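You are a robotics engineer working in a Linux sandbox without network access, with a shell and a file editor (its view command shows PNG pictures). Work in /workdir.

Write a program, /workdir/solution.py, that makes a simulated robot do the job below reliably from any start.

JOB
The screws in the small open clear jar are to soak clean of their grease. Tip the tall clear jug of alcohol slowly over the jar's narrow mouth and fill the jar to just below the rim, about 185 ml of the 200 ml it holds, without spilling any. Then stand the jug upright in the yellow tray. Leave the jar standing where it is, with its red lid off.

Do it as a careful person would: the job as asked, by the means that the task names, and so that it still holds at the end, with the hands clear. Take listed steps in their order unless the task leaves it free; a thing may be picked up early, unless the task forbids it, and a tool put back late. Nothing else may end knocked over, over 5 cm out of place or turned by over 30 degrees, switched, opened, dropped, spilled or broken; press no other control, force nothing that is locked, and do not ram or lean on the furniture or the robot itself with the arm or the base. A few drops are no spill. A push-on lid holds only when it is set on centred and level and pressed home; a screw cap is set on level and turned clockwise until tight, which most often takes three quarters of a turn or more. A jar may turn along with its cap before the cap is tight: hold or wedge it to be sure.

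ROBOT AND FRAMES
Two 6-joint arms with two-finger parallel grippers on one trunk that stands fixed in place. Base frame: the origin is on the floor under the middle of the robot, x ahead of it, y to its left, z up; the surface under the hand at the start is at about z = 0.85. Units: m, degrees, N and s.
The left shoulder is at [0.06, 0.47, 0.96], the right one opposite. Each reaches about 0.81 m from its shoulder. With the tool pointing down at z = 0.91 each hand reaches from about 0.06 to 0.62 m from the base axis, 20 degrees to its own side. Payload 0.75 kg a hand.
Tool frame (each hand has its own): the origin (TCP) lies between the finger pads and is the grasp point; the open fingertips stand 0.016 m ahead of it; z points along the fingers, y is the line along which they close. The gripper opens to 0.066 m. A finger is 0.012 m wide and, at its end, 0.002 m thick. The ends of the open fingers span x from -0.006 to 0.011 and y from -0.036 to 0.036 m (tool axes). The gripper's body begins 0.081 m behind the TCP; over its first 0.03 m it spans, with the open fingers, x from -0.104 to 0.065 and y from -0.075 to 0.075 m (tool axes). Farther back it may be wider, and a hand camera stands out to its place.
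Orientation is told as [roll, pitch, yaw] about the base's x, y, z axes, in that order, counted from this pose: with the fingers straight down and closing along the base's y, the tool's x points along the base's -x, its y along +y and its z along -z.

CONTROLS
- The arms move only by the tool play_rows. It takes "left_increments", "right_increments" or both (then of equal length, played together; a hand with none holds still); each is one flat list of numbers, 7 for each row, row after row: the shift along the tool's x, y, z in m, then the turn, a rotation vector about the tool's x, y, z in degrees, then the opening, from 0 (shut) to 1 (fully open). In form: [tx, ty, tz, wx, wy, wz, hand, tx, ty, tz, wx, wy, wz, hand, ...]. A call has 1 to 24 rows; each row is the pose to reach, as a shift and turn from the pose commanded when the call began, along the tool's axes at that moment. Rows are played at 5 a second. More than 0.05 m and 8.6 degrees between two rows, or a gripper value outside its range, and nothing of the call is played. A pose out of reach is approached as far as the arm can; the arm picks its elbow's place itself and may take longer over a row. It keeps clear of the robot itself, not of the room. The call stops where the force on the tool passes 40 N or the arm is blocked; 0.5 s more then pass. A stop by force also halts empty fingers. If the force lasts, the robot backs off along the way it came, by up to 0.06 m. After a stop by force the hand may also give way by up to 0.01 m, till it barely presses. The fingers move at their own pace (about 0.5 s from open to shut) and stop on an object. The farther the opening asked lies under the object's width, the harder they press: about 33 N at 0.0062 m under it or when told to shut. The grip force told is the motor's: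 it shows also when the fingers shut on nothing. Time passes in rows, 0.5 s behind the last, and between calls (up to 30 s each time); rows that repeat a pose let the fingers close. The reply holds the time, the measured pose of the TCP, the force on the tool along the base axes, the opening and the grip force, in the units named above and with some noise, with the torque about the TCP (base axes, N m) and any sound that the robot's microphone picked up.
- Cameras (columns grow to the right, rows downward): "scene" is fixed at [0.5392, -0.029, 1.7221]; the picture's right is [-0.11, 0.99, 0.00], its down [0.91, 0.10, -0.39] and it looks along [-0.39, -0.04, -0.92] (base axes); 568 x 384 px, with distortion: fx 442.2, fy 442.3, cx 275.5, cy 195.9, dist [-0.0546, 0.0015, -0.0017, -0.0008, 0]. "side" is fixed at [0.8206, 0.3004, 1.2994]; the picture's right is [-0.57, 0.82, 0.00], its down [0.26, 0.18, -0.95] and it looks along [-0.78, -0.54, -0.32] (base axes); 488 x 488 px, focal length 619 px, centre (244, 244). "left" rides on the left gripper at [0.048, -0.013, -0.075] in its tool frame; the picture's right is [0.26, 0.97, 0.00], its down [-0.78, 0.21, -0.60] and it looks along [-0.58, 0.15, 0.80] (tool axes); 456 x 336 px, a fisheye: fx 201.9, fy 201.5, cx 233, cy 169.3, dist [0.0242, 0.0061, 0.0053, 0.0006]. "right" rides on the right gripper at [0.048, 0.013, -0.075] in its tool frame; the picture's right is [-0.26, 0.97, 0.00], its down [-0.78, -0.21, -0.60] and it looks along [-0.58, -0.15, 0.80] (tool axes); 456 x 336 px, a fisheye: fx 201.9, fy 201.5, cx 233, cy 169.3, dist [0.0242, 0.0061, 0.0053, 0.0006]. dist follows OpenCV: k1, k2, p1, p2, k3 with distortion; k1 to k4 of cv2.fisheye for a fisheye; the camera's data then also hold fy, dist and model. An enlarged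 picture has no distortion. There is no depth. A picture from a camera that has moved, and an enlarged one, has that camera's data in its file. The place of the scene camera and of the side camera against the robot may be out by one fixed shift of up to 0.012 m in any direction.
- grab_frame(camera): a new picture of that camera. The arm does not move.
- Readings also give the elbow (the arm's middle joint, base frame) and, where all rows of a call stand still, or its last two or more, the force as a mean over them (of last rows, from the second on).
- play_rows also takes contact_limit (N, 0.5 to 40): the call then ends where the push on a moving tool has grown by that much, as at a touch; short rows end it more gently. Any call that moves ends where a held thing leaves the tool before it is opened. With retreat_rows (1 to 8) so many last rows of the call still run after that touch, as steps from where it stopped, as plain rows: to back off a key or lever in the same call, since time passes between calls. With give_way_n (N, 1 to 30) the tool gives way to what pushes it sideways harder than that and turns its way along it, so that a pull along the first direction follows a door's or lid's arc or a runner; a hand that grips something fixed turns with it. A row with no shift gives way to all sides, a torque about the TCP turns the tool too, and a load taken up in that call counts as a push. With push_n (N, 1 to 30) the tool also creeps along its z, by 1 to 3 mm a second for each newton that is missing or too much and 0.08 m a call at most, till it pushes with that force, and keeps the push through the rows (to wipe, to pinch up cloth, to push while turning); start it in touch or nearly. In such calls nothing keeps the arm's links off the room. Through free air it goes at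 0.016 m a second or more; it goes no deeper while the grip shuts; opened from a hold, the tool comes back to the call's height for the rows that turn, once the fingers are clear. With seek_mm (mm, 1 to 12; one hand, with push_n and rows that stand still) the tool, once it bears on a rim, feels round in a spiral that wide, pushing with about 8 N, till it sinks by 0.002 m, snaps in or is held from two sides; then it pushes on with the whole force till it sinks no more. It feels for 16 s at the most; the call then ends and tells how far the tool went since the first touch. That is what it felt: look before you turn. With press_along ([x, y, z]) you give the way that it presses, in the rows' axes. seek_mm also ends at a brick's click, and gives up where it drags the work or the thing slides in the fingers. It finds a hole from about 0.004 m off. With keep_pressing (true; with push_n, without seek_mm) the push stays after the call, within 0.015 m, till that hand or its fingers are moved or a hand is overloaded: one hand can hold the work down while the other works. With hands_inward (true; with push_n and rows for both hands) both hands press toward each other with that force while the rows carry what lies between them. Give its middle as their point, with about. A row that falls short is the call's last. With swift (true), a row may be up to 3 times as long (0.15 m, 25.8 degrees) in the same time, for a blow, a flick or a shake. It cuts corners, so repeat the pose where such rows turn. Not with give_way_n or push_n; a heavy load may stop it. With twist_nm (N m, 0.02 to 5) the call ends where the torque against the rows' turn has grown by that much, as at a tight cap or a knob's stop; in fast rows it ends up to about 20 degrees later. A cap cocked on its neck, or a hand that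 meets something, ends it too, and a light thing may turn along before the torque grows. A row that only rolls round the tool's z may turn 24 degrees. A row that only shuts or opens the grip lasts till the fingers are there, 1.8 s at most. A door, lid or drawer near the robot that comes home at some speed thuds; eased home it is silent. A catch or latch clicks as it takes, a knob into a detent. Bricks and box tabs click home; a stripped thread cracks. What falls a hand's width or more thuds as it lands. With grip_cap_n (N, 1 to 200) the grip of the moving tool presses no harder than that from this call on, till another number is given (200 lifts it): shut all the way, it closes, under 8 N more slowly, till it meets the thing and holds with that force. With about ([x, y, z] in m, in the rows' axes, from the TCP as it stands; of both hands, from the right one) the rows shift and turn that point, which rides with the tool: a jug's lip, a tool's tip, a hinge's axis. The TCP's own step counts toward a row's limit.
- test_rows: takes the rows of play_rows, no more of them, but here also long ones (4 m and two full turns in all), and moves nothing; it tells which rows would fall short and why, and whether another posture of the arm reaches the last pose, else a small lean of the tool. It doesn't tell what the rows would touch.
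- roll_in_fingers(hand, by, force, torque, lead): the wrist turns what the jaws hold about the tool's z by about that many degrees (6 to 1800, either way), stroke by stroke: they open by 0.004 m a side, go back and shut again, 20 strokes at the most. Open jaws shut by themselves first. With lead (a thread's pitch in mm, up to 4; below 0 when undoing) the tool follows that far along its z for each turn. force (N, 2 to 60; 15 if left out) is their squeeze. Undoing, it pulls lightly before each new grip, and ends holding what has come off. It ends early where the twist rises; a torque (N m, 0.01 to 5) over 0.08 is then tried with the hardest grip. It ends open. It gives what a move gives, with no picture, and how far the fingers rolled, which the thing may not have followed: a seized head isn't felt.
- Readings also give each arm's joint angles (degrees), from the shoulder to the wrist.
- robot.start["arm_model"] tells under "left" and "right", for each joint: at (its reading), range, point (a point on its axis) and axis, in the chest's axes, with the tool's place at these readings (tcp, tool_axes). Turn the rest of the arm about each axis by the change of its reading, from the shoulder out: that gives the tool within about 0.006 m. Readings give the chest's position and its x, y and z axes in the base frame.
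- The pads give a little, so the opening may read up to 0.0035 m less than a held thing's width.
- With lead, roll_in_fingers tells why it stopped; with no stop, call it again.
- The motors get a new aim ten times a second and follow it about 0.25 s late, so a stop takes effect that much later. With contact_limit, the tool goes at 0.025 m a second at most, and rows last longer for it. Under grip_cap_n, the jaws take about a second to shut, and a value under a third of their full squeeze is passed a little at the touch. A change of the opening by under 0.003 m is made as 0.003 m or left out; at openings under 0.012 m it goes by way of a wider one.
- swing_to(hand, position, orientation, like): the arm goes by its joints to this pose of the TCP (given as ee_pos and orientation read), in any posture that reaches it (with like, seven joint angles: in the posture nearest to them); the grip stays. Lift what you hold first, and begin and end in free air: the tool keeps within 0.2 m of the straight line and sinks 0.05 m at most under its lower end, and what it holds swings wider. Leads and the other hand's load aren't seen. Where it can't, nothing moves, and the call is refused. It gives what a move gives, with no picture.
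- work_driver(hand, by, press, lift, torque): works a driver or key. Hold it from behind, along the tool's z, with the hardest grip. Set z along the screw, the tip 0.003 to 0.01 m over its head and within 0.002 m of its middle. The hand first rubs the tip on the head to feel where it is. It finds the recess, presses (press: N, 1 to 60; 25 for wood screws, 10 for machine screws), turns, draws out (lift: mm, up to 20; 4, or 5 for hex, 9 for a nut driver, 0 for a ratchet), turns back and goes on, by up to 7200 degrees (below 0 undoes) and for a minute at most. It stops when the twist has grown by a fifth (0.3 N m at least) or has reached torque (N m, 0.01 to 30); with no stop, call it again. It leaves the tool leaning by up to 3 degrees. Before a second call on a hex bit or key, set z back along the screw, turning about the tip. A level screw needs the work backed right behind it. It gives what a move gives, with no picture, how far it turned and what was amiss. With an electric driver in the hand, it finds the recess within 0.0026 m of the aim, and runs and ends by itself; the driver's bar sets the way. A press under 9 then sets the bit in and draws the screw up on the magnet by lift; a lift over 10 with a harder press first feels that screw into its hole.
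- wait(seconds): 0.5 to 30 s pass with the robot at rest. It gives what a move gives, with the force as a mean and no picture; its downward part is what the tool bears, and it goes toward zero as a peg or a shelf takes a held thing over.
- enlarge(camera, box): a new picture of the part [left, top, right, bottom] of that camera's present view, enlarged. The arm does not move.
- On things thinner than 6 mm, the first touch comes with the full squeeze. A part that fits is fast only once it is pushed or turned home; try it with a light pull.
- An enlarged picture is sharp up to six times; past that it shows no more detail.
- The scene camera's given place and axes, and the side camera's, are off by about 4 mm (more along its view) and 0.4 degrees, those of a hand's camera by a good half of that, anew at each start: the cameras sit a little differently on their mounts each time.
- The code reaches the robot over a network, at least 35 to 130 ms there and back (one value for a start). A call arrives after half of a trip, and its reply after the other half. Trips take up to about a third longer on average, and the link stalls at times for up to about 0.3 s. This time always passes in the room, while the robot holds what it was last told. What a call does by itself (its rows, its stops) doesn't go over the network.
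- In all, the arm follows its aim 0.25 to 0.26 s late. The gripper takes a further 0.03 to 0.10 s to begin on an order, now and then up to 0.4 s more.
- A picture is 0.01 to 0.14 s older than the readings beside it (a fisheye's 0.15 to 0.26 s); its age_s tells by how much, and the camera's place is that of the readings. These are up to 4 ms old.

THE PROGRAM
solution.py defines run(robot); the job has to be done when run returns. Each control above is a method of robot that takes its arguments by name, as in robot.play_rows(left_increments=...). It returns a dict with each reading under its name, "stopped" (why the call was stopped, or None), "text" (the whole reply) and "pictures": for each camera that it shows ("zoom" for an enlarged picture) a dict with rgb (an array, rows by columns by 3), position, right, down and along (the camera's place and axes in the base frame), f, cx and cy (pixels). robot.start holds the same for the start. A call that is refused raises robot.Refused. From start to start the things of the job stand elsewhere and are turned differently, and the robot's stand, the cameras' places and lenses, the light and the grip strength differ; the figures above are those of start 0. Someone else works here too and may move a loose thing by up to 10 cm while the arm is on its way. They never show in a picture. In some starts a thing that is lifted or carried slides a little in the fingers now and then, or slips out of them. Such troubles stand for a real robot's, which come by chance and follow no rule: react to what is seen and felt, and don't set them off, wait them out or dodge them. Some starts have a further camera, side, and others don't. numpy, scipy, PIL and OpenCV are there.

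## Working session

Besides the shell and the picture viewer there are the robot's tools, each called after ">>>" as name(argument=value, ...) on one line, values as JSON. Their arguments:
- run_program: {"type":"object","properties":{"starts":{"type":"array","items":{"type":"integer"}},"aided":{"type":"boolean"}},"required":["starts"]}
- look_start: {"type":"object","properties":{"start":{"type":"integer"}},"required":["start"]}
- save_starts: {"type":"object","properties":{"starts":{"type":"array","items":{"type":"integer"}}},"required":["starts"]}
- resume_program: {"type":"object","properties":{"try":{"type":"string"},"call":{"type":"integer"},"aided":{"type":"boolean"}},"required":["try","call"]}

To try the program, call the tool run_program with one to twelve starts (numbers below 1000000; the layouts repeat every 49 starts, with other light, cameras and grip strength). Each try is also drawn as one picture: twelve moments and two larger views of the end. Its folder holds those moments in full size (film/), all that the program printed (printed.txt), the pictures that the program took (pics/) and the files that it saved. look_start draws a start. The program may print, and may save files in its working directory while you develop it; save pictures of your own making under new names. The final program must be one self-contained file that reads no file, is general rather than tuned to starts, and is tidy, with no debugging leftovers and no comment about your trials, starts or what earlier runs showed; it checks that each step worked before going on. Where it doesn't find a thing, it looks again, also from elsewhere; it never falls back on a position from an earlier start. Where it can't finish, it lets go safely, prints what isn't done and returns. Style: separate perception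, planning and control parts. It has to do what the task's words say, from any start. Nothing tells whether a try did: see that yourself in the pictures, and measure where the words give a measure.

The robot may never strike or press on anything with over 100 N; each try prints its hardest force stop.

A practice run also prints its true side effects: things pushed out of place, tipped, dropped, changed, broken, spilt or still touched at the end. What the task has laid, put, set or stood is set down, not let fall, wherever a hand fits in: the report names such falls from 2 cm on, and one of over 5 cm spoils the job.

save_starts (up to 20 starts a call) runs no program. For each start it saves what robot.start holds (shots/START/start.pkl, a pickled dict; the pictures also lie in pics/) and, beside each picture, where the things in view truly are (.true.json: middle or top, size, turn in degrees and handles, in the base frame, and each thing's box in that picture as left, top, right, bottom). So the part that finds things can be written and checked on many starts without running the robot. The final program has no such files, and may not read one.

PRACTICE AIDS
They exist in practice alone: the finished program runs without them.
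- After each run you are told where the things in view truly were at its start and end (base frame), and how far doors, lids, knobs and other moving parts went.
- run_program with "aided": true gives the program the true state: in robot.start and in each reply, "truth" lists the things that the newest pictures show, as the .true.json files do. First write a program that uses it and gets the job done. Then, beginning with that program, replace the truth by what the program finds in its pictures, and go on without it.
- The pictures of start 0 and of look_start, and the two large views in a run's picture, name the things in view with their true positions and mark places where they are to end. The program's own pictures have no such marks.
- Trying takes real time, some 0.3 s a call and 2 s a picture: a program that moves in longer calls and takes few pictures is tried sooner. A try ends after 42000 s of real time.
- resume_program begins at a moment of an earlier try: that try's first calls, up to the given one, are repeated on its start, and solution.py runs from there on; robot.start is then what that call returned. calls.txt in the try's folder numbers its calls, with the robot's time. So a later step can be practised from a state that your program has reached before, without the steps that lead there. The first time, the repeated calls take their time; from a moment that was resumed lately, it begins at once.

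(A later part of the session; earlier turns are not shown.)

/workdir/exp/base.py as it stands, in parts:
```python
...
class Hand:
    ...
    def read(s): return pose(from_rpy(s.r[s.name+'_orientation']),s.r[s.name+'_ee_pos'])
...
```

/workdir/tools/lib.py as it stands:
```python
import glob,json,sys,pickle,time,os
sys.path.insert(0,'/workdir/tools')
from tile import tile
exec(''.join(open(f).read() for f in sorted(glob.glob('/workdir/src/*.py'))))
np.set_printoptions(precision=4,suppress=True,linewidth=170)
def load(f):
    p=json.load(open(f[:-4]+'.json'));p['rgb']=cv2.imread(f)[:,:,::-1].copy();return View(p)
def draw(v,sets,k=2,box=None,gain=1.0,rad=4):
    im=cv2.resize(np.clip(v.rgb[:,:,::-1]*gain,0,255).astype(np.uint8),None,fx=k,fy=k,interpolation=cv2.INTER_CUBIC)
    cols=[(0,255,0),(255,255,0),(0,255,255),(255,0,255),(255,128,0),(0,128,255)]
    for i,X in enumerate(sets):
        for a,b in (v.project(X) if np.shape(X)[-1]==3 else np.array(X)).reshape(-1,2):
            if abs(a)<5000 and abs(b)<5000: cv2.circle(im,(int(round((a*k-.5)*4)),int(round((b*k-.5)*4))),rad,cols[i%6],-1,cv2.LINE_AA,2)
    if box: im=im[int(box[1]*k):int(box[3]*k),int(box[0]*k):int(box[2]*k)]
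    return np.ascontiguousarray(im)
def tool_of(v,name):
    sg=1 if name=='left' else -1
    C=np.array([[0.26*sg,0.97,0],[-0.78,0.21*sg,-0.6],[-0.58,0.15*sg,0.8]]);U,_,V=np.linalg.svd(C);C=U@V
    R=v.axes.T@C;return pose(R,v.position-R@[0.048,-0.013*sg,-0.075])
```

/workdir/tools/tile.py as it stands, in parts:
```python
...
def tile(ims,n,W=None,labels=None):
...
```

View /workdir/runs/012_start24/film.png

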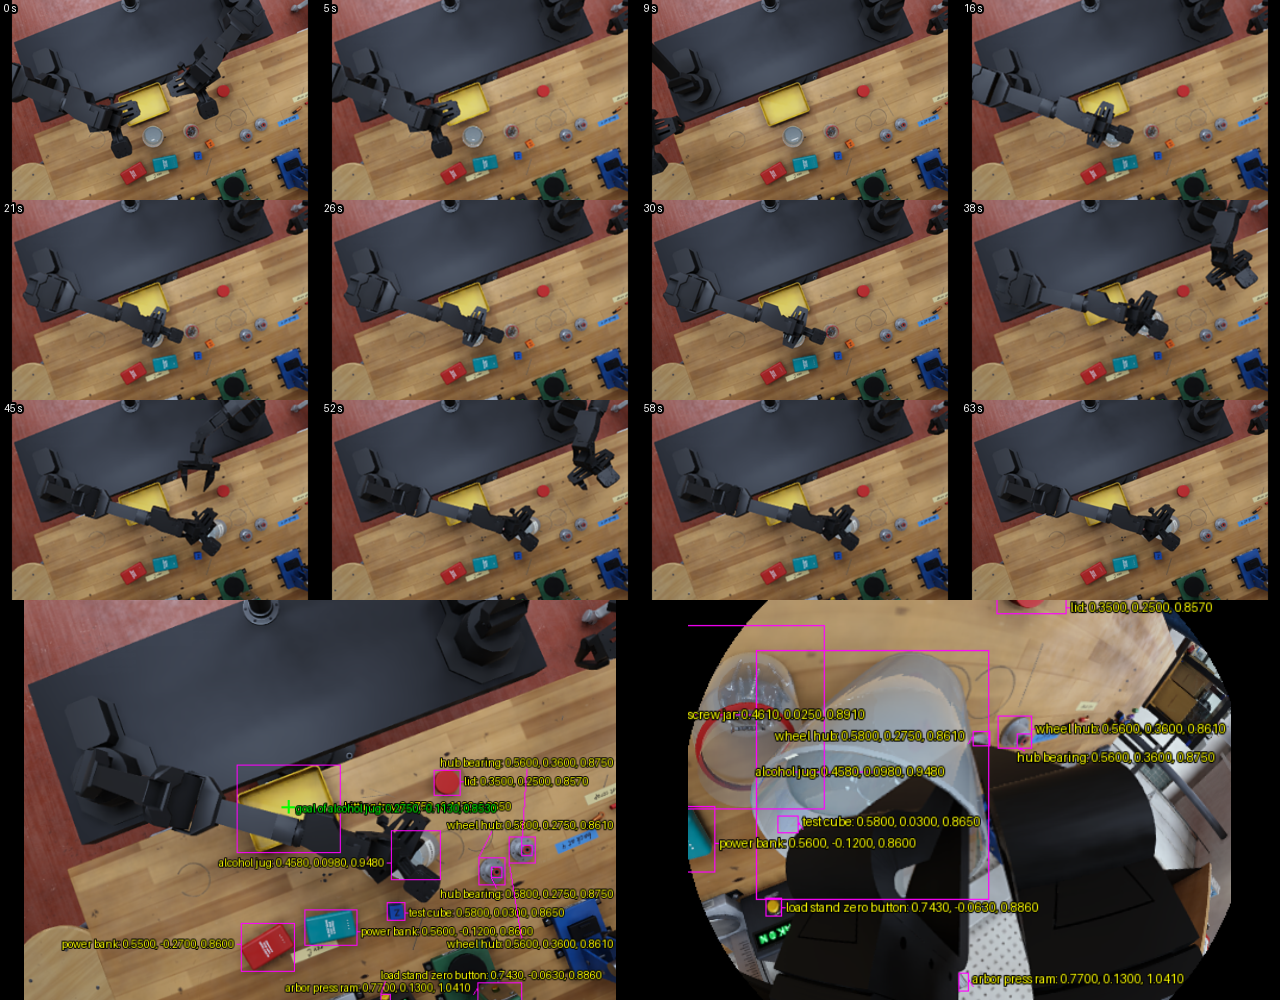

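```bash
cd /workdir; grep -v "newly_yellow\|fit_jug\|let_go" runs/012_start7/log.txt | cut -c1-150 | sed -n 4,112p
```

```text
  8.0 #7 survey jug [483.7   6.6 970. ] jar [537.8 184.7 917. ] tray [334.3  71.6 887.8] (1.16s)
  8.0 #7 plan_leg left lean 30 pours False tray False cost 3.0 (0.60s)
 13.3 #8 follow left n 13 err [-3.1 -4.9 -0.1] 0.4 ease 14 z 1.1298 F 15 (0.01s)
 16.5 #9 follow left n 13 err [-4.5 -2.3  2.1] 0.3 ease 24 z 1.0616 F 13 (0.01s)
 16.5 #10 jug_surface 45.0 V 318 score 0.59 (0.01s)
 19.1 #11 follow left n 8 err [ 0.   1.4 -0.4] 0.3 ease 15 z 1.0006 F 28 (0.01s)
 19.1 #12 jug_surface 44.5 V 320 score 0.59 (0.01s)
 19.1 #12 reach_for offset [8.8 5.4 2.6] up [0.0484 0.038  0.9981] V 320 (0.38s)
 21.4 #13 follow left n 8 err [ 0.3  0.3 -0.2] 0.2 ease 15 z 0.9500 F 5 (0.01s)
 22.7 #15 follow left n 2 err [-1.5  2.4 -1.7] 0.6 ease 21 z 0.9476 F 22 (0.00s)
 25.9 #19 search_held_jug [-8.1  0.6  1.4] q 0.50 (0.14s)
 25.9 #19 track centre [ -2.9  32.9 -29.3] axis [-0.48  -0.001 -0.877] depth 27.1 q 0.50 gap 0.0076 tilt 2.2 2 (0.17s)
 27.7 #20 follow left n 5 err [-0.6 -0.3 -0.8] 0.5 ease 18 z 0.9692 F 15 (0.01s)
 27.7 #21 track centre [ -3.5  34.5 -27.3] axis [-0.463  0.024 -0.886] depth 26.6 q 0.50 gap 0.0068 tilt 1.6 2 (0.03s)
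 28.8 #22 follow left n 2 err [-0.2 -0.2  7.5] 0.5 ease 16 z 0.9800 F 18 (0.00s)
 28.8 #23 track centre [ -3.6  34.5 -27.2] axis [-0.465  0.022 -0.885] depth 26.5 q 0.49 gap 0.0068 tilt 1.8 2 (0.03s)
 28.8 #24 track centre [ -3.6  34.5 -27.2] axis [-0.465  0.022 -0.885] depth 26.5 q 0.49 gap 0.0068 tilt 1.8 2 (0.03s)
 33.0 #25 follow left n 15 err [ 2.2 -0.7 -4.6] 0.3 ease 16 z 1.0133 F 17 (0.01s)
 33.0 #26 track centre [ -3.7  34.4 -27.3] axis [-0.46   0.025 -0.888] depth 26.8 q 0.50 gap 0.0068 tilt 0.9 1 (0.03s)
 36.7 #27 follow left n 15 err [ 1.  -2.5  0.9] 0.6 ease 28 z 0.9727 F 15 (0.01s)
 36.7 #28 track centre [ -3.6  34.1 -27.8] axis [-0.457  0.023 -0.889] depth 27.1 q 0.48 gap 0.0068 tilt 0.8 1 (0.03s)
 37.8 #29 follow left n 2 err [ 0.7 -0.4  0.7] 0.6 ease 27 z 0.9638 F 6 (0.00s)
 37.8 #30 track centre [ -3.4  33.2 -28.7] axis [-0.454  0.011 -0.891] depth 27.5 q 0.46 gap 0.0068 tilt 0.4 1 (0.03s)
 39.3 #31 follow left n 4 err [-0.9 -0.6 -0.1] 0.4 ease 26 z 0.9553 F 5 (0.00s)
 40.7 #32 follow left n 4 err [ 0.  -0.4  1. ] 0.5 ease 25 z 0.9484 F 9 (0.00s)
 42.1 #33 follow left n 4 err [ 1.6 -3.1  6.5] 1.5 ease 24 z 0.9459 F 16 (0.00s)
 43.9 #34 follow SETBACK the left arm was stopped (stopped in row 4 (left hand): the force on the tool passed its limit at 40 N (the readings are from
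 43.9 #34 set_down SETBACK the left arm was stopped (stopped in row 4 (left hand): the force on the tool passed its limit at 40 N (the readings are fr
 43.9 #35 track centre [ -5.5  32.3 -28.6] axis [-0.45  -0.034 -0.893] depth 26.9 q 0.50 gap 0.0064 tilt 3.4 3 (0.03s)
 45.6 #36 follow left n 5 err [-0.9  2.7 -4. ] 0.7 ease 24 z 0.9645 F 15 (0.01s)
 45.6 #37 track centre [ -3.2  33.9 -27.6] axis [-0.423  0.017 -0.906] depth 27.0 q 0.47 gap 0.0064 tilt 3.3 3 (0.03s)
 46.7 #38 follow left n 2 err [ 0.3  1.2 -0.9] 0.4 ease 27 z 0.9708 F 15 (0.00s)
 46.7 #39 track centre [ -3.2  34.2 -27.4] axis [-0.424  0.019 -0.906] depth 26.8 q 0.48 gap 0.0064 tilt 3.2 3 (0.03s)
 48.2 #40 follow left n 2 err [-0.2 -1.3  0.1] 0.1 ease 29 z 0.9716 F 15 (0.00s)
 48.2 #41 track centre [ -3.4  34.1 -27.4] axis [-0.424  0.018 -0.905] depth 26.9 q 0.47 gap 0.0064 tilt 0.0 1 (0.03s)
 49.3 #42 follow left n 2 err [ 0.6 -0.7  2. ] 0.7 ease 28 z 0.9654 F 6 (0.00s)
 49.3 #43 track centre [ -3.4  34.3 -27. ] axis [-0.425  0.021 -0.905] depth 26.6 q 0.49 gap 0.0064 tilt 0.8 1 (0.03s)
 50.8 #44 follow left n 4 err [ 0.6 -0.3  0.5] 0.2 ease 27 z 0.9577 F 4 (0.00s)
 52.2 #45 follow left n 4 err [ 0.7 -0.2  1. ] 0.4 ease 26 z 0.9502 F 7 (0.00s)
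 53.6 #46 follow left n 4 err [ 2.3 -0.3  3.6] 0.4 ease 25 z 0.9449 F 14 (0.00s)
 55.0 #47 follow left n 4 err [ 4.3 -2.3 11.3] 1.5 ease 24 z 0.9446 F 28 (0.00s)
 59.9 #50 follow left n 9 err [0.3 0.8 1.7] 0.5 ease 25 z 0.9916 F 11 (0.01s)
 61.1 #51 follow left n 3 err [ 0.8 -0.   0.1] 0.2 ease 31 z 1.0215 F 10 (0.00s)
 61.1 #51 set_down at [324.1 356.6 966.2] vs plan [ 4.1 -3.4 -3.8] (0.08s)
 63.7 #52 follow left n 10 err [-0.1  0.8 -0.3] 0.6 ease 14 z 1.1499 F 11 (0.01s)
 63.7 #55 find_tray [334.2  71.5 887.2] share 1.00  (0.30s)
 63.7 #57 survey jug [325.8 361.2 970. ] jar [537.8 184.7 917. ] tray [334.2  71.5 887.2] (1.03s)
 63.7 #57 plan_leg left lean 0 pours True tray True cost 1.1 (0.49s)
 68.3 #58 follow left n 10 err [ 1.7 -0.5  1.2] 0.8 ease 15 z 0.9977 F 8 (0.01s)
 68.3 #59 jug_surface 45.0 V 318 score 0.33 (0.01s)
 70.2 #60 follow left n 5 err [-1.5 -0.8 -0.4] 0.2 ease 39 z 1.0000 F 13 (0.01s)
 70.2 #61 jug_surface 43.0 V 327 score 0.21 (0.01s)
 70.2 #61 reach_for offset [ 6.1 -4.4  2.9] up [0.0306 0.054  0.9981] V 318 (0.32s)
 72.5 #62 follow left n 8 err [0.4 0.3 0.9] 0.4 ease 41 z 0.9514 F 7 (0.01s)
 73.7 #64 follow left n 2 err [ 0.5 -0.2  1.5] 0.4 ease 41 z 0.9500 F 15 (0.00s)
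 76.7 #68 search_held_jug [-0.6 -4.7  0.1] q 0.53 (0.12s)
 76.7 #68 track centre [  3.5  36.8 -22.9] axis [-0.006  0.032 -0.999] depth 24.0 q 0.53 gap 0.004 tilt 1.4 1 (0.15s)
 78.5 #69 follow left n 5 err [-2.6  0.3 -1.9] 0.4 ease 41 z 0.9718 F 8 (0.02s)
 78.5 #70 search_held_jug [ -0.3   0.1 -15. ] q 0.53 (0.12s)
 78.5 #70 track centre [ 3.8 36.9 -7.8] axis [ 0.001  0.039 -0.999] depth 9.3 q 0.53 gap 0.004 tilt 0.8 0 (0.15s)
 80.1 #71 follow left n 4 err [-0.6  0.6 -1.3] 0.3 ease 44 z 0.9878 F 15 (0.01s)
 80.1 #72 track centre [ 3.8 37.  -7.7] axis [ 0.001  0.045 -0.999] depth 9.3 q 0.53 gap 0.004 tilt 0.7 0 (0.03s)
 80.1 #73 track centre [ 3.8 37.  -7.7] axis [ 0.001  0.045 -0.999] depth 9.3 q 0.53 gap 0.004 tilt 0.6 0 (0.03s)
 80.1 #74 track centre [ 3.8 37.  -7.7] axis [ 0.001  0.045 -0.999] depth 9.4 q 0.53 gap 0.004 tilt 0.6 0 (0.03s)
 81.8 #75 follow left n 2 err [-0.9 -2.2 -0.4] 0.7 ease 46 z 0.9895 F 9 (0.00s)
 81.8 #76 track centre [ 3.8 37.  -7.6] axis [ 0.     0.045 -0.999] depth 9.3 q 0.53 gap 0.004 tilt 0.7 1 (0.03s)
 82.9 #77 follow left n 2 err [1.3 0.8 0.8] 0.8 ease 45 z 0.9827 F 6 (0.00s)
 82.9 #78 track centre [ 3.8 37.1 -7.6] axis [ 0.     0.046 -0.999] depth 9.3 q 0.53 gap 0.004 tilt 0.4 1 (0.03s)
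 84.4 #79 follow left n 4 err [ 1.3 -0.6  0.5] 0.2 ease 44 z 0.9752 F 6 (0.00s)
 85.8 #80 follow left n 4 err [-0.  -1.5 -0. ] 0.4 ease 43 z 0.9667 F 5 (0.01s)
 87.2 #81 follow left n 4 err [ 1.6 -2.2  6.3] 0.7 ease 42 z 0.9650 F 23 (0.01s)
 88.6 #82 follow left n 4 err [ 3.2 -2.4 11.7] 1.6 ease 41 z 0.9625 F 30 (0.00s)
 93.2 #85 follow left n 6 err [0.3 0.  1.9] 0.2 ease 41 z 0.9887 F 11 (0.01s)
 94.6 #86 follow left n 4 err [0.6 0.1 0.1] 0.1 ease 42 z 1.0274 F 10 (0.01s)
 94.6 #86 set_down at [323.6 357.9 966.5] vs plan [ 3.6 -2.1 -3.5] (0.07s)
 97.0 #87 follow left n 9 err [0.9 2.1 0.1] 0.2 ease 14 z 1.1503 F 11 (0.01s)
 97.0 #90 find_tray [334.2  71.4 887.1] share 1.00  (0.31s)
 97.0 #92 survey jug [323.7 355.6 970. ] jar [537.8 184.7 917. ] tray [334.2  71.4 887.1] (1.04s)
 97.0 #92 plan_leg left lean 0 pours True tray True cost 1.1 (0.53s)
101.5 #93 follow left n 10 err [ 0.2 -1.3  1. ] 0.6 ease 15 z 0.9977 F 8 (0.01s)
101.5 #94 jug_surface 45.0 V 318 score 0.31 (0.01s)
103.4 #95 follow left n 5 err [-2.1 -0.7 -1.8] 0.4 ease 39 z 0.9992 F 14 (0.00s)
103.4 #96 jug_surface 42.5 V 330 score 0.23 (0.01s)
103.4 #96 reach_for offset [ 5.1 -4.3  2.9] up [0.0302 0.052  0.9982] V 318 (0.32s)
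105.8 #97 follow left n 8 err [ 0.7 -0.2  0.9] 0.4 ease 41 z 0.9513 F 7 (0.01s)
107.1 #99 follow left n 2 err [1.1 0.3 0.9] 0.3 ease 41 z 0.9492 F 8 (0.00s)
110.0 #103 search_held_jug [-1.2 -3.6  1.3] q 0.53 (0.12s)
110.0 #103 track centre [  4.2  36.6 -24.7] axis [-0.004  0.024 -1.   ] depth 25.5 q 0.53 gap 0.004 tilt 1.5 1 (0.15s)
111.9 #104 follow left n 5 err [-2.2  0.3 -1.9] 1.0 ease 41 z 0.9700 F 14 (0.01s)
111.9 #105 track centre [  4.1  37.1 -24.2] axis [-0.002  0.038 -0.999] depth 25.6 q 0.53 gap 0.004 tilt 1.2 1 (0.03s)
113.0 #106 follow left n 2 err [-0.6  0.4 -1.1] 0.2 ease 44 z 0.9720 F 14 (0.00s)
113.0 #107 track centre [  4.1  37.1 -24.1] axis [-0.002  0.039 -0.999] depth 25.6 q 0.52 gap 0.004 tilt 1.4 1 (0.03s)
113.0 #108 track centre [  4.1  37.1 -24.1] axis [-0.002  0.04  -0.999] depth 25.6 q 0.52 gap 0.004 tilt 1.3 1 (0.03s)
117.0 #111 follow left n 13 err [-1.4 -0.2 -0.2] 0.5 ease 41 z 1.0141 F 22 (0.01s)
117.0 #112 track centre [  4.   37.3 -23.6] axis [-0.004  0.043 -0.999] depth 25.2 q 0.50 gap 0.004 tilt 6.3 6 (0.03s)
120.3 #113 follow left n 13 err [-0.1 -0.6 -1.9] 0.5 ease 15 z 1.0748 F 31 (0.01s)
120.3 #114 track centre [  3.9  37.2 -23.8] axis [-0.004  0.042 -0.999] depth 25.4 q 0.52 gap 0.004 tilt 27.9 28 (0.03s)
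124.6 #115 follow right n 18 err [-4.3  7.5  3.3] 1.1 ease 15 z 1.1079 F 16 (0.01s)
129.0 #116 follow right n 18 err [-5.8  3.   4.7] 0.8 ease 29 z 1.0247 F 20 (0.01s)
129.0 #119 take_places yaw 120.0 skew 0 brim 49.0 seen [ 32.5 -25.6 -16.9] [ 0.0657 -0.0498  0.9966] eye 78 0.30 (0.51s)
131.7 #120 follow left n 7 err [ 0.1  0.9 -0.8] 0.6 ease 15 z 1.0237 F 30 (0.04s)
131.7 #121 track centre [  4.   37.  -24.3] axis [-0.004  0.04  -0.999] depth 25.8 q 0.55 gap 0.004 tilt 41.7 42 (0.03s)
131.7 #122 track centre [  4.   36.9 -24.3] axis [-0.004  0.04  -0.999] depth 25.8 q 0.56 gap 0.004 tilt 41.7 42 (0.03s)
131.7 #124 measure 1 exp [  2.6  -0.3  53.3  41.7] obs [  2.6   9.7  49.4  41.5] -> [  1.3   3.5  47.2  41.6] gap 13.8 hand 3.5 above 3.4 (0.21s)
134.1 #125 follow left n 6 err [ 1.1  0.7 -1.8] 0.1 ease 18 z 1.0150 F 33 (0.06s)
134.1 #126 track centre [  4.   36.9 -24.3] axis [-0.005  0.039 -0.999] depth 25.7 q 0.55 gap 0.004 tilt 44.6 45 (0.03s)
134.1 #128 measure 1 exp [  1.3  -0.4  34.9  44.5] obs [  2.0   6.1  36.9  44.2] -> [  1.1   0.2  35.0  44.3] gap 7.6 hand 0.5 above 0.6 (0.21s)
136.3 #129 follow left n 6 err [-0.2 -0.6 -1. ] 0.2 ease 18 z 1.0088 F 31 (0.07s)
136.3 #130 track centre [  4.   36.9 -24.2] axis [-0.005  0.038 -0.999] depth 25.5 q 0.55 gap 0.004 tilt 47.2 47 (0.03s)
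```

```bash
cd /workdir; grep -v "newly_yellow\|fit_jug\|let_go\|jug_surface\|find_tray" runs/012_start38/log.txt | cut -c1-160 | awk 'NR>2' | grep -v "follow.* n [2-5] " | sed -n 18,150p
```

```text
 35.3 #32 track centre [-13.4 -50.7   4.6] axis [-0.627 -0.122 -0.77 ] depth 11.0 q 0.39 gap 0.007 tilt 0.8 9 (0.03s)
 47.0 #40 follow right n 6 err [-0.1 -0.6  2.9] 0.5 ease 23 z 0.9854 F 10 (0.01s)
 48.5 #41 set_down at [ 453.9 -161.5  961.7] vs plan [-1.1  3.5 -8.3] (0.07s)
 52.9 #42 follow right n 19 err [ 2.5 -2.7 -0.6] 0.5 ease 14 z 1.1497 F 7 (0.01s)
 52.9 #47 survey jug [ 442.5 -157.8  970. ] jar [496.8 192.8 917. ] tray [317.7   6.6 881.6] (1.13s)
 52.9 #47 plan_leg right lean 38 pours False tray False cost 3.7 (0.66s)
 59.9 #48 follow right n 20 err [-3.8  4.4  4.4] 1.0 ease 15 z 1.0406 F 12 (0.01s)
 62.3 #50 follow right n 7 err [-3.   0.9  0.6] 0.3 ease 38 z 0.9893 F 14 (0.01s)
 62.3 #51 reach_for offset [ 13.6 -29.9  -4.4] up [0.0701 0.041  0.9967] V 310 (0.36s)
 64.8 #52 follow right n 8 err [ 1.5 -0.5  2. ] 0.3 ease 31 z 0.9436 F 8 (0.01s)
 70.3 #60 search_held_jug [6.8 5.4 0.4] q 0.49 (0.13s)
 70.3 #60 track centre [ -7.8 -37.5 -16.1] axis [-0.57   0.016 -0.821] depth 17.1 q 0.49 gap 0.007 tilt 3.8 4 (0.16s)
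 72.2 #62 search_held_jug [ 2.2 -2.  -3.5] q 0.53 (0.12s)
 72.2 #62 track centre [ -7.2 -39.8 -12.3] axis [-0.427 -0.006 -0.904] depth 14.4 q 0.53 gap 0.0041 tilt 10.3 11 (0.15s)
 73.7 #64 track centre [ -7.2 -39.9 -12.3] axis [-0.427 -0.007 -0.904] depth 14.4 q 0.53 gap 0.0041 tilt 9.8 10 (0.03s)
 73.7 #65 track centre [ -7.2 -39.9 -12.2] axis [-0.427 -0.007 -0.904] depth 14.4 q 0.53 gap 0.0041 tilt 9.7 10 (0.03s)
 78.8 #66 follow right n 19 err [-0.5  0.   2.2] 0.6 ease 12 z 0.9956 F 34 (0.04s)
 78.8 #67 track centre [ -7.  -39.9 -12.9] axis [-0.422 -0.004 -0.907] depth 14.8 q 0.53 gap 0.0041 tilt 0.8 2 (0.03s)
 80.6 #69 track centre [ -7.  -39.9 -12.8] axis [-0.424 -0.003 -0.906] depth 14.7 q 0.53 gap 0.0041 tilt 0.3 2 (0.03s)
 90.0 #75 follow right n 7 err [ 1.9 -0.9  6.1] 0.7 ease 11 z 1.0020 F 28 (0.01s)
 91.8 #76 follow right n 6 err [ 2.7 -1.9  0.4] 0.4 ease 10 z 1.0738 F 9 (0.01s)
 91.8 #76 set_down at [455.3  15.2 971.9] vs plan [0.3 0.2 1.9] (0.08s)
 95.1 #77 follow right n 13 err [ 3.2 -1.1 -1.5] 0.3 ease 11 z 1.1444 F 22 (0.01s)
 98.3 #78 follow right n 13 err [ 1.3 -2.7 -1.3] 0.5 ease 14 z 1.1490 F 13 (0.01s)
 98.3 #83 survey jug [458.3   3.5 970. ] jar [496.8 192.8 917. ] tray [317.9   6.6 882. ] (1.18s)
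 98.3 #83 plan_leg left lean 30 pours False tray False cost 2.4 (0.68s)
103.9 #84 follow left n 13 err [-4.3 -5.2  1.7] 0.6 ease 15 z 1.1258 F 14 (0.01s)
107.2 #85 follow left n 13 err [-6.5 -2.2  3.4] 0.5 ease 30 z 1.0595 F 17 (0.01s)
109.9 #87 follow left n 9 err [-1.9 -0.1  1.1] 0.2 ease 21 z 1.0047 F 21 (0.01s)
109.9 #88 reach_for offset [  2.5 -13.2   3. ] up [0.0232 0.0644 0.9977] V 313 (0.37s)
112.6 #89 follow left n 9 err [0.1 0.3 1.1] 0.2 ease 21 z 0.9511 F 7 (0.01s)
116.8 #95 search_held_jug [ 1.6 -7.1 -1.3] q 0.32 (0.13s)
116.8 #95 track centre [ -2.4  41.5 -26.8] axis [-0.502  0.04  -0.864] depth 26.0 q 1.00 gap 0.0038 tilt 0.1 12 (0.16s)
118.6 #97 search_held_jug [-9.5  9.1  3.5] q 0.32 (0.12s)
118.6 #97 track centre [ -2.4  41.5 -26.8] axis [-0.502  0.04  -0.864] depth 26.0 q 1.00 gap 0.0034 tilt 0.6 12 (0.14s)
119.8 #99 search_held_jug [-4.2 -6.6 -3.6] q 0.57 (0.13s)
119.8 #99 track centre [ -5.2  36.1 -20.7] axis [-0.313 -0.012 -0.95 ] depth 20.8 q 0.57 gap 0.0031 tilt 11.6 12 (0.15s)
121.1 #101 track centre [ -5.2  35.9 -20.8] axis [-0.312 -0.013 -0.95 ] depth 21.0 q 0.58 gap 0.0031 tilt 11.7 12 (0.03s)
121.1 #102 track centre [ -5.2  35.9 -20.9] axis [-0.312 -0.013 -0.95 ] depth 21.0 q 0.58 gap 0.0031 tilt 11.8 12 (0.03s)
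125.6 #103 follow left n 16 err [ 0.7  0.6 -4.6] 0.7 ease 23 z 1.0153 F 16 (0.01s)
125.6 #104 track centre [ -5.3  35.9 -20.7] axis [-0.312 -0.014 -0.95 ] depth 20.8 q 0.57 gap 0.0031 tilt 7.3 9 (0.03s)
129.6 #105 follow left n 16 err [ 1.3 -1.8  1. ] 0.9 ease 35 z 0.9797 F 12 (0.01s)
129.6 #106 track centre [ -5.3  35.8 -21.1] axis [-0.307 -0.013 -0.952] depth 21.2 q 0.56 gap 0.0031 tilt 1.0 2 (0.03s)
130.8 #108 track centre [ -5.3  35.7 -21.1] axis [-0.307 -0.014 -0.952] depth 21.2 q 0.56 gap 0.0031 tilt 0.4 1 (0.03s)
141.9 #115 follow left n 8 err [1.1 0.7 3. ] 0.9 ease 31 z 0.9897 F 9 (0.01s)
143.4 #116 set_down at [350.8 355.2 963.8] vs plan [ 0.8 -4.8 -6.2] (0.07s)
146.1 #117 follow left n 10 err [ 1.5  4.  -0.3] 0.1 ease 14 z 1.1500 F 7 (0.01s)
146.1 #122 survey jug [348.4 352.2 970. ] jar [496.8 192.8 917. ] tray [317.8   6.7 881.9] (1.15s)
146.1 #122 plan_leg left lean 0 pours True tray True cost 0.4 (0.63s)
151.1 #123 follow left n 10 err [-2.  -2.9  0.6] 0.6 ease 15 z 1.0025 F 7 (0.01s)
153.3 #125 follow left n 6 err [-2.2 -3.4  0.3] 0.5 ease 43 z 0.9949 F 11 (0.01s)
153.3 #126 reach_for offset [  1.5 -18.   -4.2] up [0.0186 0.0697 0.9974] V 318 (0.34s)
155.9 #127 follow left n 9 err [-1.2 -1.6  0.6] 0.4 ease 45 z 0.9443 F 7 (0.01s)
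160.2 #133 search_held_jug [ 1.  -5.1  1.3] q 0.54 (0.12s)
160.2 #133 track centre [  1.1  37.7 -24.7] axis [-0.001  0.023 -1.   ] depth 25.6 q 0.54 gap 0.0036 tilt 1.7 1 (0.15s)
162.1 #135 track centre [  1.   37.8 -24.6] axis [-0.002  0.026 -1.   ] depth 25.6 q 0.53 gap 0.0036 tilt 1.3 1 (0.03s)
163.3 #137 track centre [  1.   37.8 -24.5] axis [-0.002  0.027 -1.   ] depth 25.5 q 0.54 gap 0.0036 tilt 1.3 1 (0.03s)
163.3 #138 track centre [  1.   37.9 -24.5] axis [-0.002  0.027 -1.   ] depth 25.5 q 0.54 gap 0.0036 tilt 1.3 1 (0.03s)
167.6 #141 follow left n 13 err [-2.7 -2.1  1. ] 0.3 ease 47 z 1.0244 F 16 (0.01s)
167.6 #142 track centre [  0.9  38.  -24.2] axis [-0.003  0.029 -1.   ] depth 25.3 q 0.52 gap 0.0036 tilt 12.2 12 (0.03s)
171.0 #143 follow left n 13 err [ 1.1  3.8 -3.1] 1.1 ease 16 z 1.0768 F 26 (0.01s)
171.0 #144 track centre [  0.9  37.9 -24.3] axis [-0.003  0.028 -1.   ] depth 25.3 q 0.54 gap 0.0036 tilt 27.2 27 (0.03s)
175.4 #145 follow right n 18 err [-6.9  8.2  3.1] 1.2 ease 15 z 1.1082 F 21 (0.01s)
179.6 #146 follow right n 18 err [-5.8  1.3  3.7] 0.8 ease 16 z 1.0165 F 27 (0.01s)
179.6 #148 take_places SETBACK the jar is not where it stood
184.1 #149 follow right n 18 err [-0.6  0.9 -1.8] 0.8 ease 16 z 1.1066 F 23 (0.01s)
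188.4 #150 follow right n 18 err [ 3.3 -2.8  1.5] 0.7 ease 14 z 1.1518 F 14 (0.01s)
191.8 #152 follow left n 11 err [-0.1  0.   0.4] 0.5 ease 16 z 1.0815 F 25 (0.01s)
191.8 #153 track centre [  1.   37.7 -24.7] axis [-0.007  0.024 -1.   ] depth 25.6 q 0.56 gap 0.0036 tilt 27.7 28 (0.03s)
196.3 #154 follow right n 18 err [-4.4  5.   3.7] 1.0 ease 14 z 1.1077 F 20 (0.01s)
200.6 #155 follow right n 18 err [-5.6  2.3  3.3] 1.0 ease 22 z 1.0258 F 25 (0.01s)
200.6 #157 take_places SETBACK the jar is not where it stood
205.1 #158 follow right n 18 err [-1.2  0.8 -2.6] 0.6 ease 22 z 1.1049 F 22 (0.01s)
209.3 #159 follow right n 18 err [ 3.7 -2.9 -0.3] 0.9 ease 14 z 1.1500 F 14 (0.01s)
215.5 #162 follow left n 24 err [0.9 0.  0.6] 0.1 ease -2 z 1.0595 F 16 (0.01s)
215.5 #163 track centre [  1.   37.8 -24.7] axis [-0.006  0.02  -1.   ] depth 25.5 q 0.54 gap 0.0036 tilt 22.4 22 (0.03s)
221.3 #164 follow left n 24 err [ 0.1 -1.5 -0.9] 0.9 ease -0 z 1.0412 F 21 (0.02s)
221.3 #165 track centre [  0.9  37.9 -24.8] axis [-0.009  0.025 -1.   ] depth 25.8 q 0.54 gap 0.0036 tilt 22.2 22 (0.03s)
226.9 #166 follow left n 24 err [ 0.1 -0.2 -3.4] 0.7 ease -3 z 1.0602 F 17 (0.02s)
226.9 #167 track centre [  0.8  38.  -24.5] axis [-0.008  0.029 -1.   ] depth 25.6 q 0.53 gap 0.0036 tilt 27.0 27 (0.03s)
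230.9 #168 follow right n 16 err [-4.2  4.   1.5] 0.8 ease 14 z 1.1263 F 19 (0.01s)
234.7 #169 follow right n 16 err [-6.9  4.2  3.3] 0.5 ease 10 z 1.0059 F 28 (0.01s)
234.7 #172 take_places yaw -160.0 skew -50 brim 49.0 seen [-1.9 -7.5 17.8] [ 0.0425 -0.029   0.9987] eye 69 0.24 (0.57s)
237.9 #173 follow left n 9 err [-1.2 -1.9  0.9] 0.5 ease -2 z 1.0033 F 18 (0.06s)
237.9 #174 track centre [  0.8  38.  -24.5] axis [-0.006  0.028 -1.   ] depth 25.6 q 0.56 gap 0.0036 tilt 41.6 43 (0.04s)
237.9 #175 track centre [  0.8  38.  -24.5] axis [-0.006  0.028 -1.   ] depth 25.6 q 0.56 gap 0.0036 tilt 41.6 43 (0.03s)
237.9 #177 measure 1 exp [  5.9   1.5  53.9  41.6] obs [  7.2  -2.2  56.1  41.6] -> [  8.1   2.7  57.6  41.6] gap 16.2 hand - above 7.7 (0.20s)
240.7 #178 follow left n 7 err [-0.3 -0.2  0. ] 0.3 ease 17 z 0.9851 F 2 (0.07s)
240.7 #179 track centre [  0.8  38.  -24.5] axis [-0.006  0.028 -1.   ] depth 25.6 q 0.56 gap 0.0036 tilt 44.4 45 (0.03s)
240.7 #181 measure 1 exp [  4.6   0.0  36.6  44.4] obs [  5.4   4.1  32.4  45.1] -> [  5.5   3.2  33.5  44.8] gap 3.9 hand - above 6.4 (0.19s)
242.8 #183 track centre [  0.8  38.  -24.5] axis [-0.006  0.029 -1.   ] depth 25.6 q 0.56 gap 0.0036 tilt 46.6 48 (0.03s)
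242.8 #185 measure 1 exp [  4.1   0.6  26.5  47.0] obs [  2.6   1.5  27.1  46.9] -> [  3.4   2.2  27.4  46.9] gap 2.3 hand - above 4.9 (0.18s)
242.8 #185 plan_portion V 318 brim 49.0 start 46.9 peak 67.3 rows 24 amount 120 (0.00s)
248.8 #186 follow left n 24 err [-0.1 -1.6  1.6] 0.4 ease 29 z 0.9849 F 10 (0.27s)
248.8 #190 jar_content expected 120 seen 131 level -19.5 clear 0.58 (0.07s)
248.8 #191 track centre [  0.8  37.9 -24.6] axis [-0.004  0.026 -1.   ] depth 25.6 q 0.57 gap 0.0036 tilt 55.9 57 (0.05s)
248.8 #192 measure 1 exp [  0.6   1.8  22.7  56.2] obs [  2.1   6.0  22.9  56.7] -> [  0.5   1.8  21.8  56.3] gap 5.4  (0.13s)
248.8 #192 plan_portion V 198 brim 61.6 start 56.3 peak 72.2 rows 18 amount 55 (0.00s)
254.4 #193 follow left n 18 err [ 1.3 -0.5  3. ] 0.4 ease 42 z 0.9903 F 9 (0.23s)
254.4 #197 jar_content expected 186 seen 182 level 4.5 clear 0.52 (0.06s)
254.4 #198 track centre [  0.7  37.9 -24.7] axis [-0.004  0.025 -1.   ] depth 25.6 q 0.57 gap 0.0036 tilt 60.7 62 (0.05s)
254.4 #198 tilt after 61.1
259.0 #199 follow left n 13 err [ 0.4  3.1 -1.3] 0.1 ease -3 z 1.0625 F 9 (0.15s)
259.0 #200 track centre [  0.6  38.  -24.5] axis [-0.003  0.025 -1.   ] depth 25.4 q 0.54 gap 0.0036 tilt 27.4 28 (0.03s)
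263.1 #202 follow right n 16 err [ 0.5 -1.2 -1.9] 0.5 ease 12 z 1.1250 F 21 (0.10s)
267.0 #203 follow right n 16 err [ 3.2 -3.8  0.7] 0.4 ease 14 z 1.1510 F 14 (0.11s)
270.9 #205 follow left n 14 err [-1.2 -0.5  1.3] 0.2 ease -3 z 1.0034 F 17 (0.10s)
270.9 #206 track centre [  0.8  37.9 -24.7] axis [-0.01   0.025 -1.   ] depth 25.7 q 0.56 gap 0.0036 tilt 11.8 12 (0.03s)
274.5 #207 follow left n 14 err [-0.9  0.2  1.9] 0.6 ease 23 z 0.9959 F 21 (0.09s)
274.5 #208 track centre [  0.8  37.8 -24.8] axis [-0.01   0.026 -1.   ] depth 25.8 q 0.59 gap 0.0036 tilt 0.8 1 (0.04s)
276.7 #210 follow left n 6 err [ 1.2  0.7 -2.3] 0.6 ease 23 z 0.9580 F 6 (0.06s)
276.7 #211 track centre [  0.8  37.8 -24.7] axis [-0.012  0.027 -1.   ] depth 25.6 q 0.59 gap 0.0036 tilt 0.5 0 (0.03s)
286.4 #217 follow left n 9 err [0.7 1.3 5.7] 0.5 ease 24 z 0.9930 F 8 (0.03s)
288.3 #218 follow left n 6 err [1.8 0.4 1.3] 0.6 ease 24 z 1.0613 F 8 (0.03s)
288.3 #218 set_down at [317.2   4.3 978.9] vs plan [-0.4 -2.3  4. ] (0.31s)
292.7 #219 follow left n 19 err [ 3.1  0.5 -1.4] 0.3 ease 22 z 1.1357 F 16 (0.05s)
297.1 #220 follow left n 19 err [ 1.6  3.1 -3. ] 0.8 ease 14 z 1.1473 F 12 (0.05s)
297.1 #225 survey jug [316.6  -7.6 970. ] jar [496.7 192.7 917. ] tray [316.9   6.4 879.4] (1.21s)
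297.1 #225 end real 5079
```

```bash
cd /workdir; cat tools/runs.py; cat my/wet2.py; cat my/x4.py; ls runs/012_start38/pics | sed -n '1,400p' | awk 'NR%2==0' | tr '\n' ' ' | cut -c1-2500
```

```text
exec(open('/workdir/tools/lib.py').read())
def entries(run):
    """saved entries; e['pic'](k) gives the file of the k-th last picture before it"""
    S=pickle.load(open(f'/workdir/runs/{run}/save.pkl','rb'))
    calls=[l.split() for l in open(f'/workdir/runs/{run}/calls.txt').read().splitlines()]
    nums=[int(c[0]) for c in calls if c[-1] in('grab_frame','enlarge')]
    files=[f for f in sorted(glob.glob(f'/workdir/runs/{run}/pics/*.png')) if not os.path.basename(f).startswith('000')]
    for e in S: e['files']=[f for n,f in zip(nums,files) if n<=e['n']][::-1]
    return S
exec(open('/workdir/tools/runs.py').read())
import re
ims=[];labs=[]
for run in sys.argv[3:]:
    S=[e for e in entries(run) if e['kind']=='wet']
    if len(S)<4: continue
    log=open(f'runs/{run}/log.txt').read()
    jar=S[0]['jar'];y=re.findall(r'take_places yaw (\S+)',log)
    if not y: continue
    yaw=float(y[-1])
    s=np.arange(-0.15,0.15,0.0005);n=len(s)
    g=mesh(s,s,[0.0]);P=jar*[1,1,0]+0.85*UP+g[:,1:2]*heading(yaw)-g[:,0:1]*heading(yaw+90)
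    def get(es):
        out=np.zeros((n,n))
        for e in es:
            v=load(e['files'][0]);uv=v.project(P).reshape(n,n,2)
            out=np.where(v.inside(uv,2),np.log(sample(cv2.GaussianBlur(v.rgb,(0,0),1.0),uv)+10).mean(-1),out)
        return out
    A,B=get(S[:2]),get(S[-2:])
    d=B-A;d-=np.median(d[A>0]);d[(A==0)|(B==0)]=0
    st=re.findall(r'style (.*)',log)
    ims.append(cv2.cvtColor(np.clip(128+d*900,0,255).astype(np.uint8),cv2.COLOR_GRAY2BGR));labs.append(run+' '+(st[0] if st else ''))
cv2.imwrite('my/a.png',tile(ims,int(sys.argv[1]),int(sys.argv[2]),labs))
exec(open('/workdir/tools/runs.py').read())
# usage: x4.py which(0 first level,1 last level,2 calm) runs...
def rect(v,ring,k,x=0.04,lo=-0.05,hi=0.026):
    up=axis_of(ring);side=unit(np.cross(up,v.position-origin(ring)))
    xs=np.arange(-x,x,0.001/k);zs=np.arange(hi,lo,-0.001/k)
    P=origin(ring)+zs[:,None,None]*up+xs[None,:,None]*side
    return sample(v.rgb,v.project(P))
ims=[];labs=[];k=5;which=int(sys.argv[1])
for run in sys.argv[2:]:
  S=entries(run);Ls=[e for e in S if e['kind']=='level']
  if not Ls: continue
  l=Ls[0] if which==0 else Ls[-1]
  e=[e for e in S if e['kind']=='calm'][-1] if which==2 else l
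  v=load(e['files'][0]);ring=e['ring']
  im=rect(v,ring,k);im=np.clip(im[:,:,::-1]*170/np.percentile(im,80),0,255).astype(np.uint8).copy()
  for z in range(-45,26,5):
      y=int((26-z)*k);cv2.line(im,(0,y),(8,y),(0,255,0),1);cv2.putText(im,str(z),(9,y+4),0,0.35,(0,255,0))
  z=np.interp(l['result'][0],JAR_VOLUMES,LEVELS);y=int((26-z*1000)*k);r=jar_bore(z)*1000
  for s in(-1,1): cv2.line(im,(int((40+s*(r+1))*k),y),(int((40+s*(r+7))*k),y),(255,255,0),1)
  ims.append(im);labs.append(run[4:]+' %.0f'%l['result'][0])
cv2.imwrite('my/a.png',tile(ims,4,400,labs))
000_left.png 000_right.png 000_scene.png 000_side.png 004_scene.png 005_zoom.png 006_zoom.png 007_zoom.png 008_zoom.png 011_right.png 013_right.png 015_right.png 018_right.png 021_right.png 024_right.png 026_right.png 028_right.png 029_right.png 030_right.png 032_right.png 035_right.png 037_right.png 051_scene.png 052_zoom.png 053_zoom.png 054_zoom.png 055_zoom.png 058_right.png 060_right.png 062_right.png 065_right.png 067_right.png 070_right.png 073_right.png 075_right.png 076_right.png 079_right.png 081_right.png 094_scene.png 095_zoom.png 096_zoom.png 097_zoom.png 098_zoom.png 102_left.png 105_left.png 107_left.png 109_left.png 113_left.png 115_left.png 117_left.png 119_left.png 120_left.png 123_left.png 125_left.png 127_left.png 139_scene.png 140_zoom.png 141_zoom.png 142_zoom.png 143_zoom.png 145_left.png 147_left.png 150_left.png 152_left.png 155_left.png 157_left.png 159_left.png 160_left.png 161_scene.png 162_zoom.png 164_left.png 166_left.png 170_right.png 171_zoom.png 175_scene.png 177_left.png 181_right.png 182_zoom.png 185_scene.png 186_zoom.png 188_left.png 191_left.png 193_left.png 197_right.png 198_zoom.png 199_zoom.png 201_left.png 202_left.png 203_zoom.png 204_zoom.png 206_left.png 207_zoom.png 208_zoom.png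 210_left.png 211_zoom.png 212_zoom.png 215_zoom.png 216_zoom.png 217_zoom.png 218_zoom.png 219_left.png 220_zoom.png 222_zoom.png 223_zoom.png 224_zoom.png 225_zoom.png 226_left.png 228_left.png 229_zoom.png 233_scene.png 235_left.png 237_left.png 238_scene.png 240_left.png 251_scene.png 252_zoom.png 253_zoom.png 254_zoom.png 255_zoom.png 
```

```bash
cd /workdir; python my/wet2.py 4 400 012_start{2,21,1,25,20,4,0,7,38,14,27}; cp my/a.png my/m1.png; python - <<'P'
exec(open('tools/runs.py').read())
fs=['170_right','171_zoom','181_right','182_zoom']
cv2.imwrite('my/m2.png',tile([cv2.imread(f'runs/012_start38/pics/{f}.png') for f in fs],4,400,fs))
P
```

```text
(no output)
```

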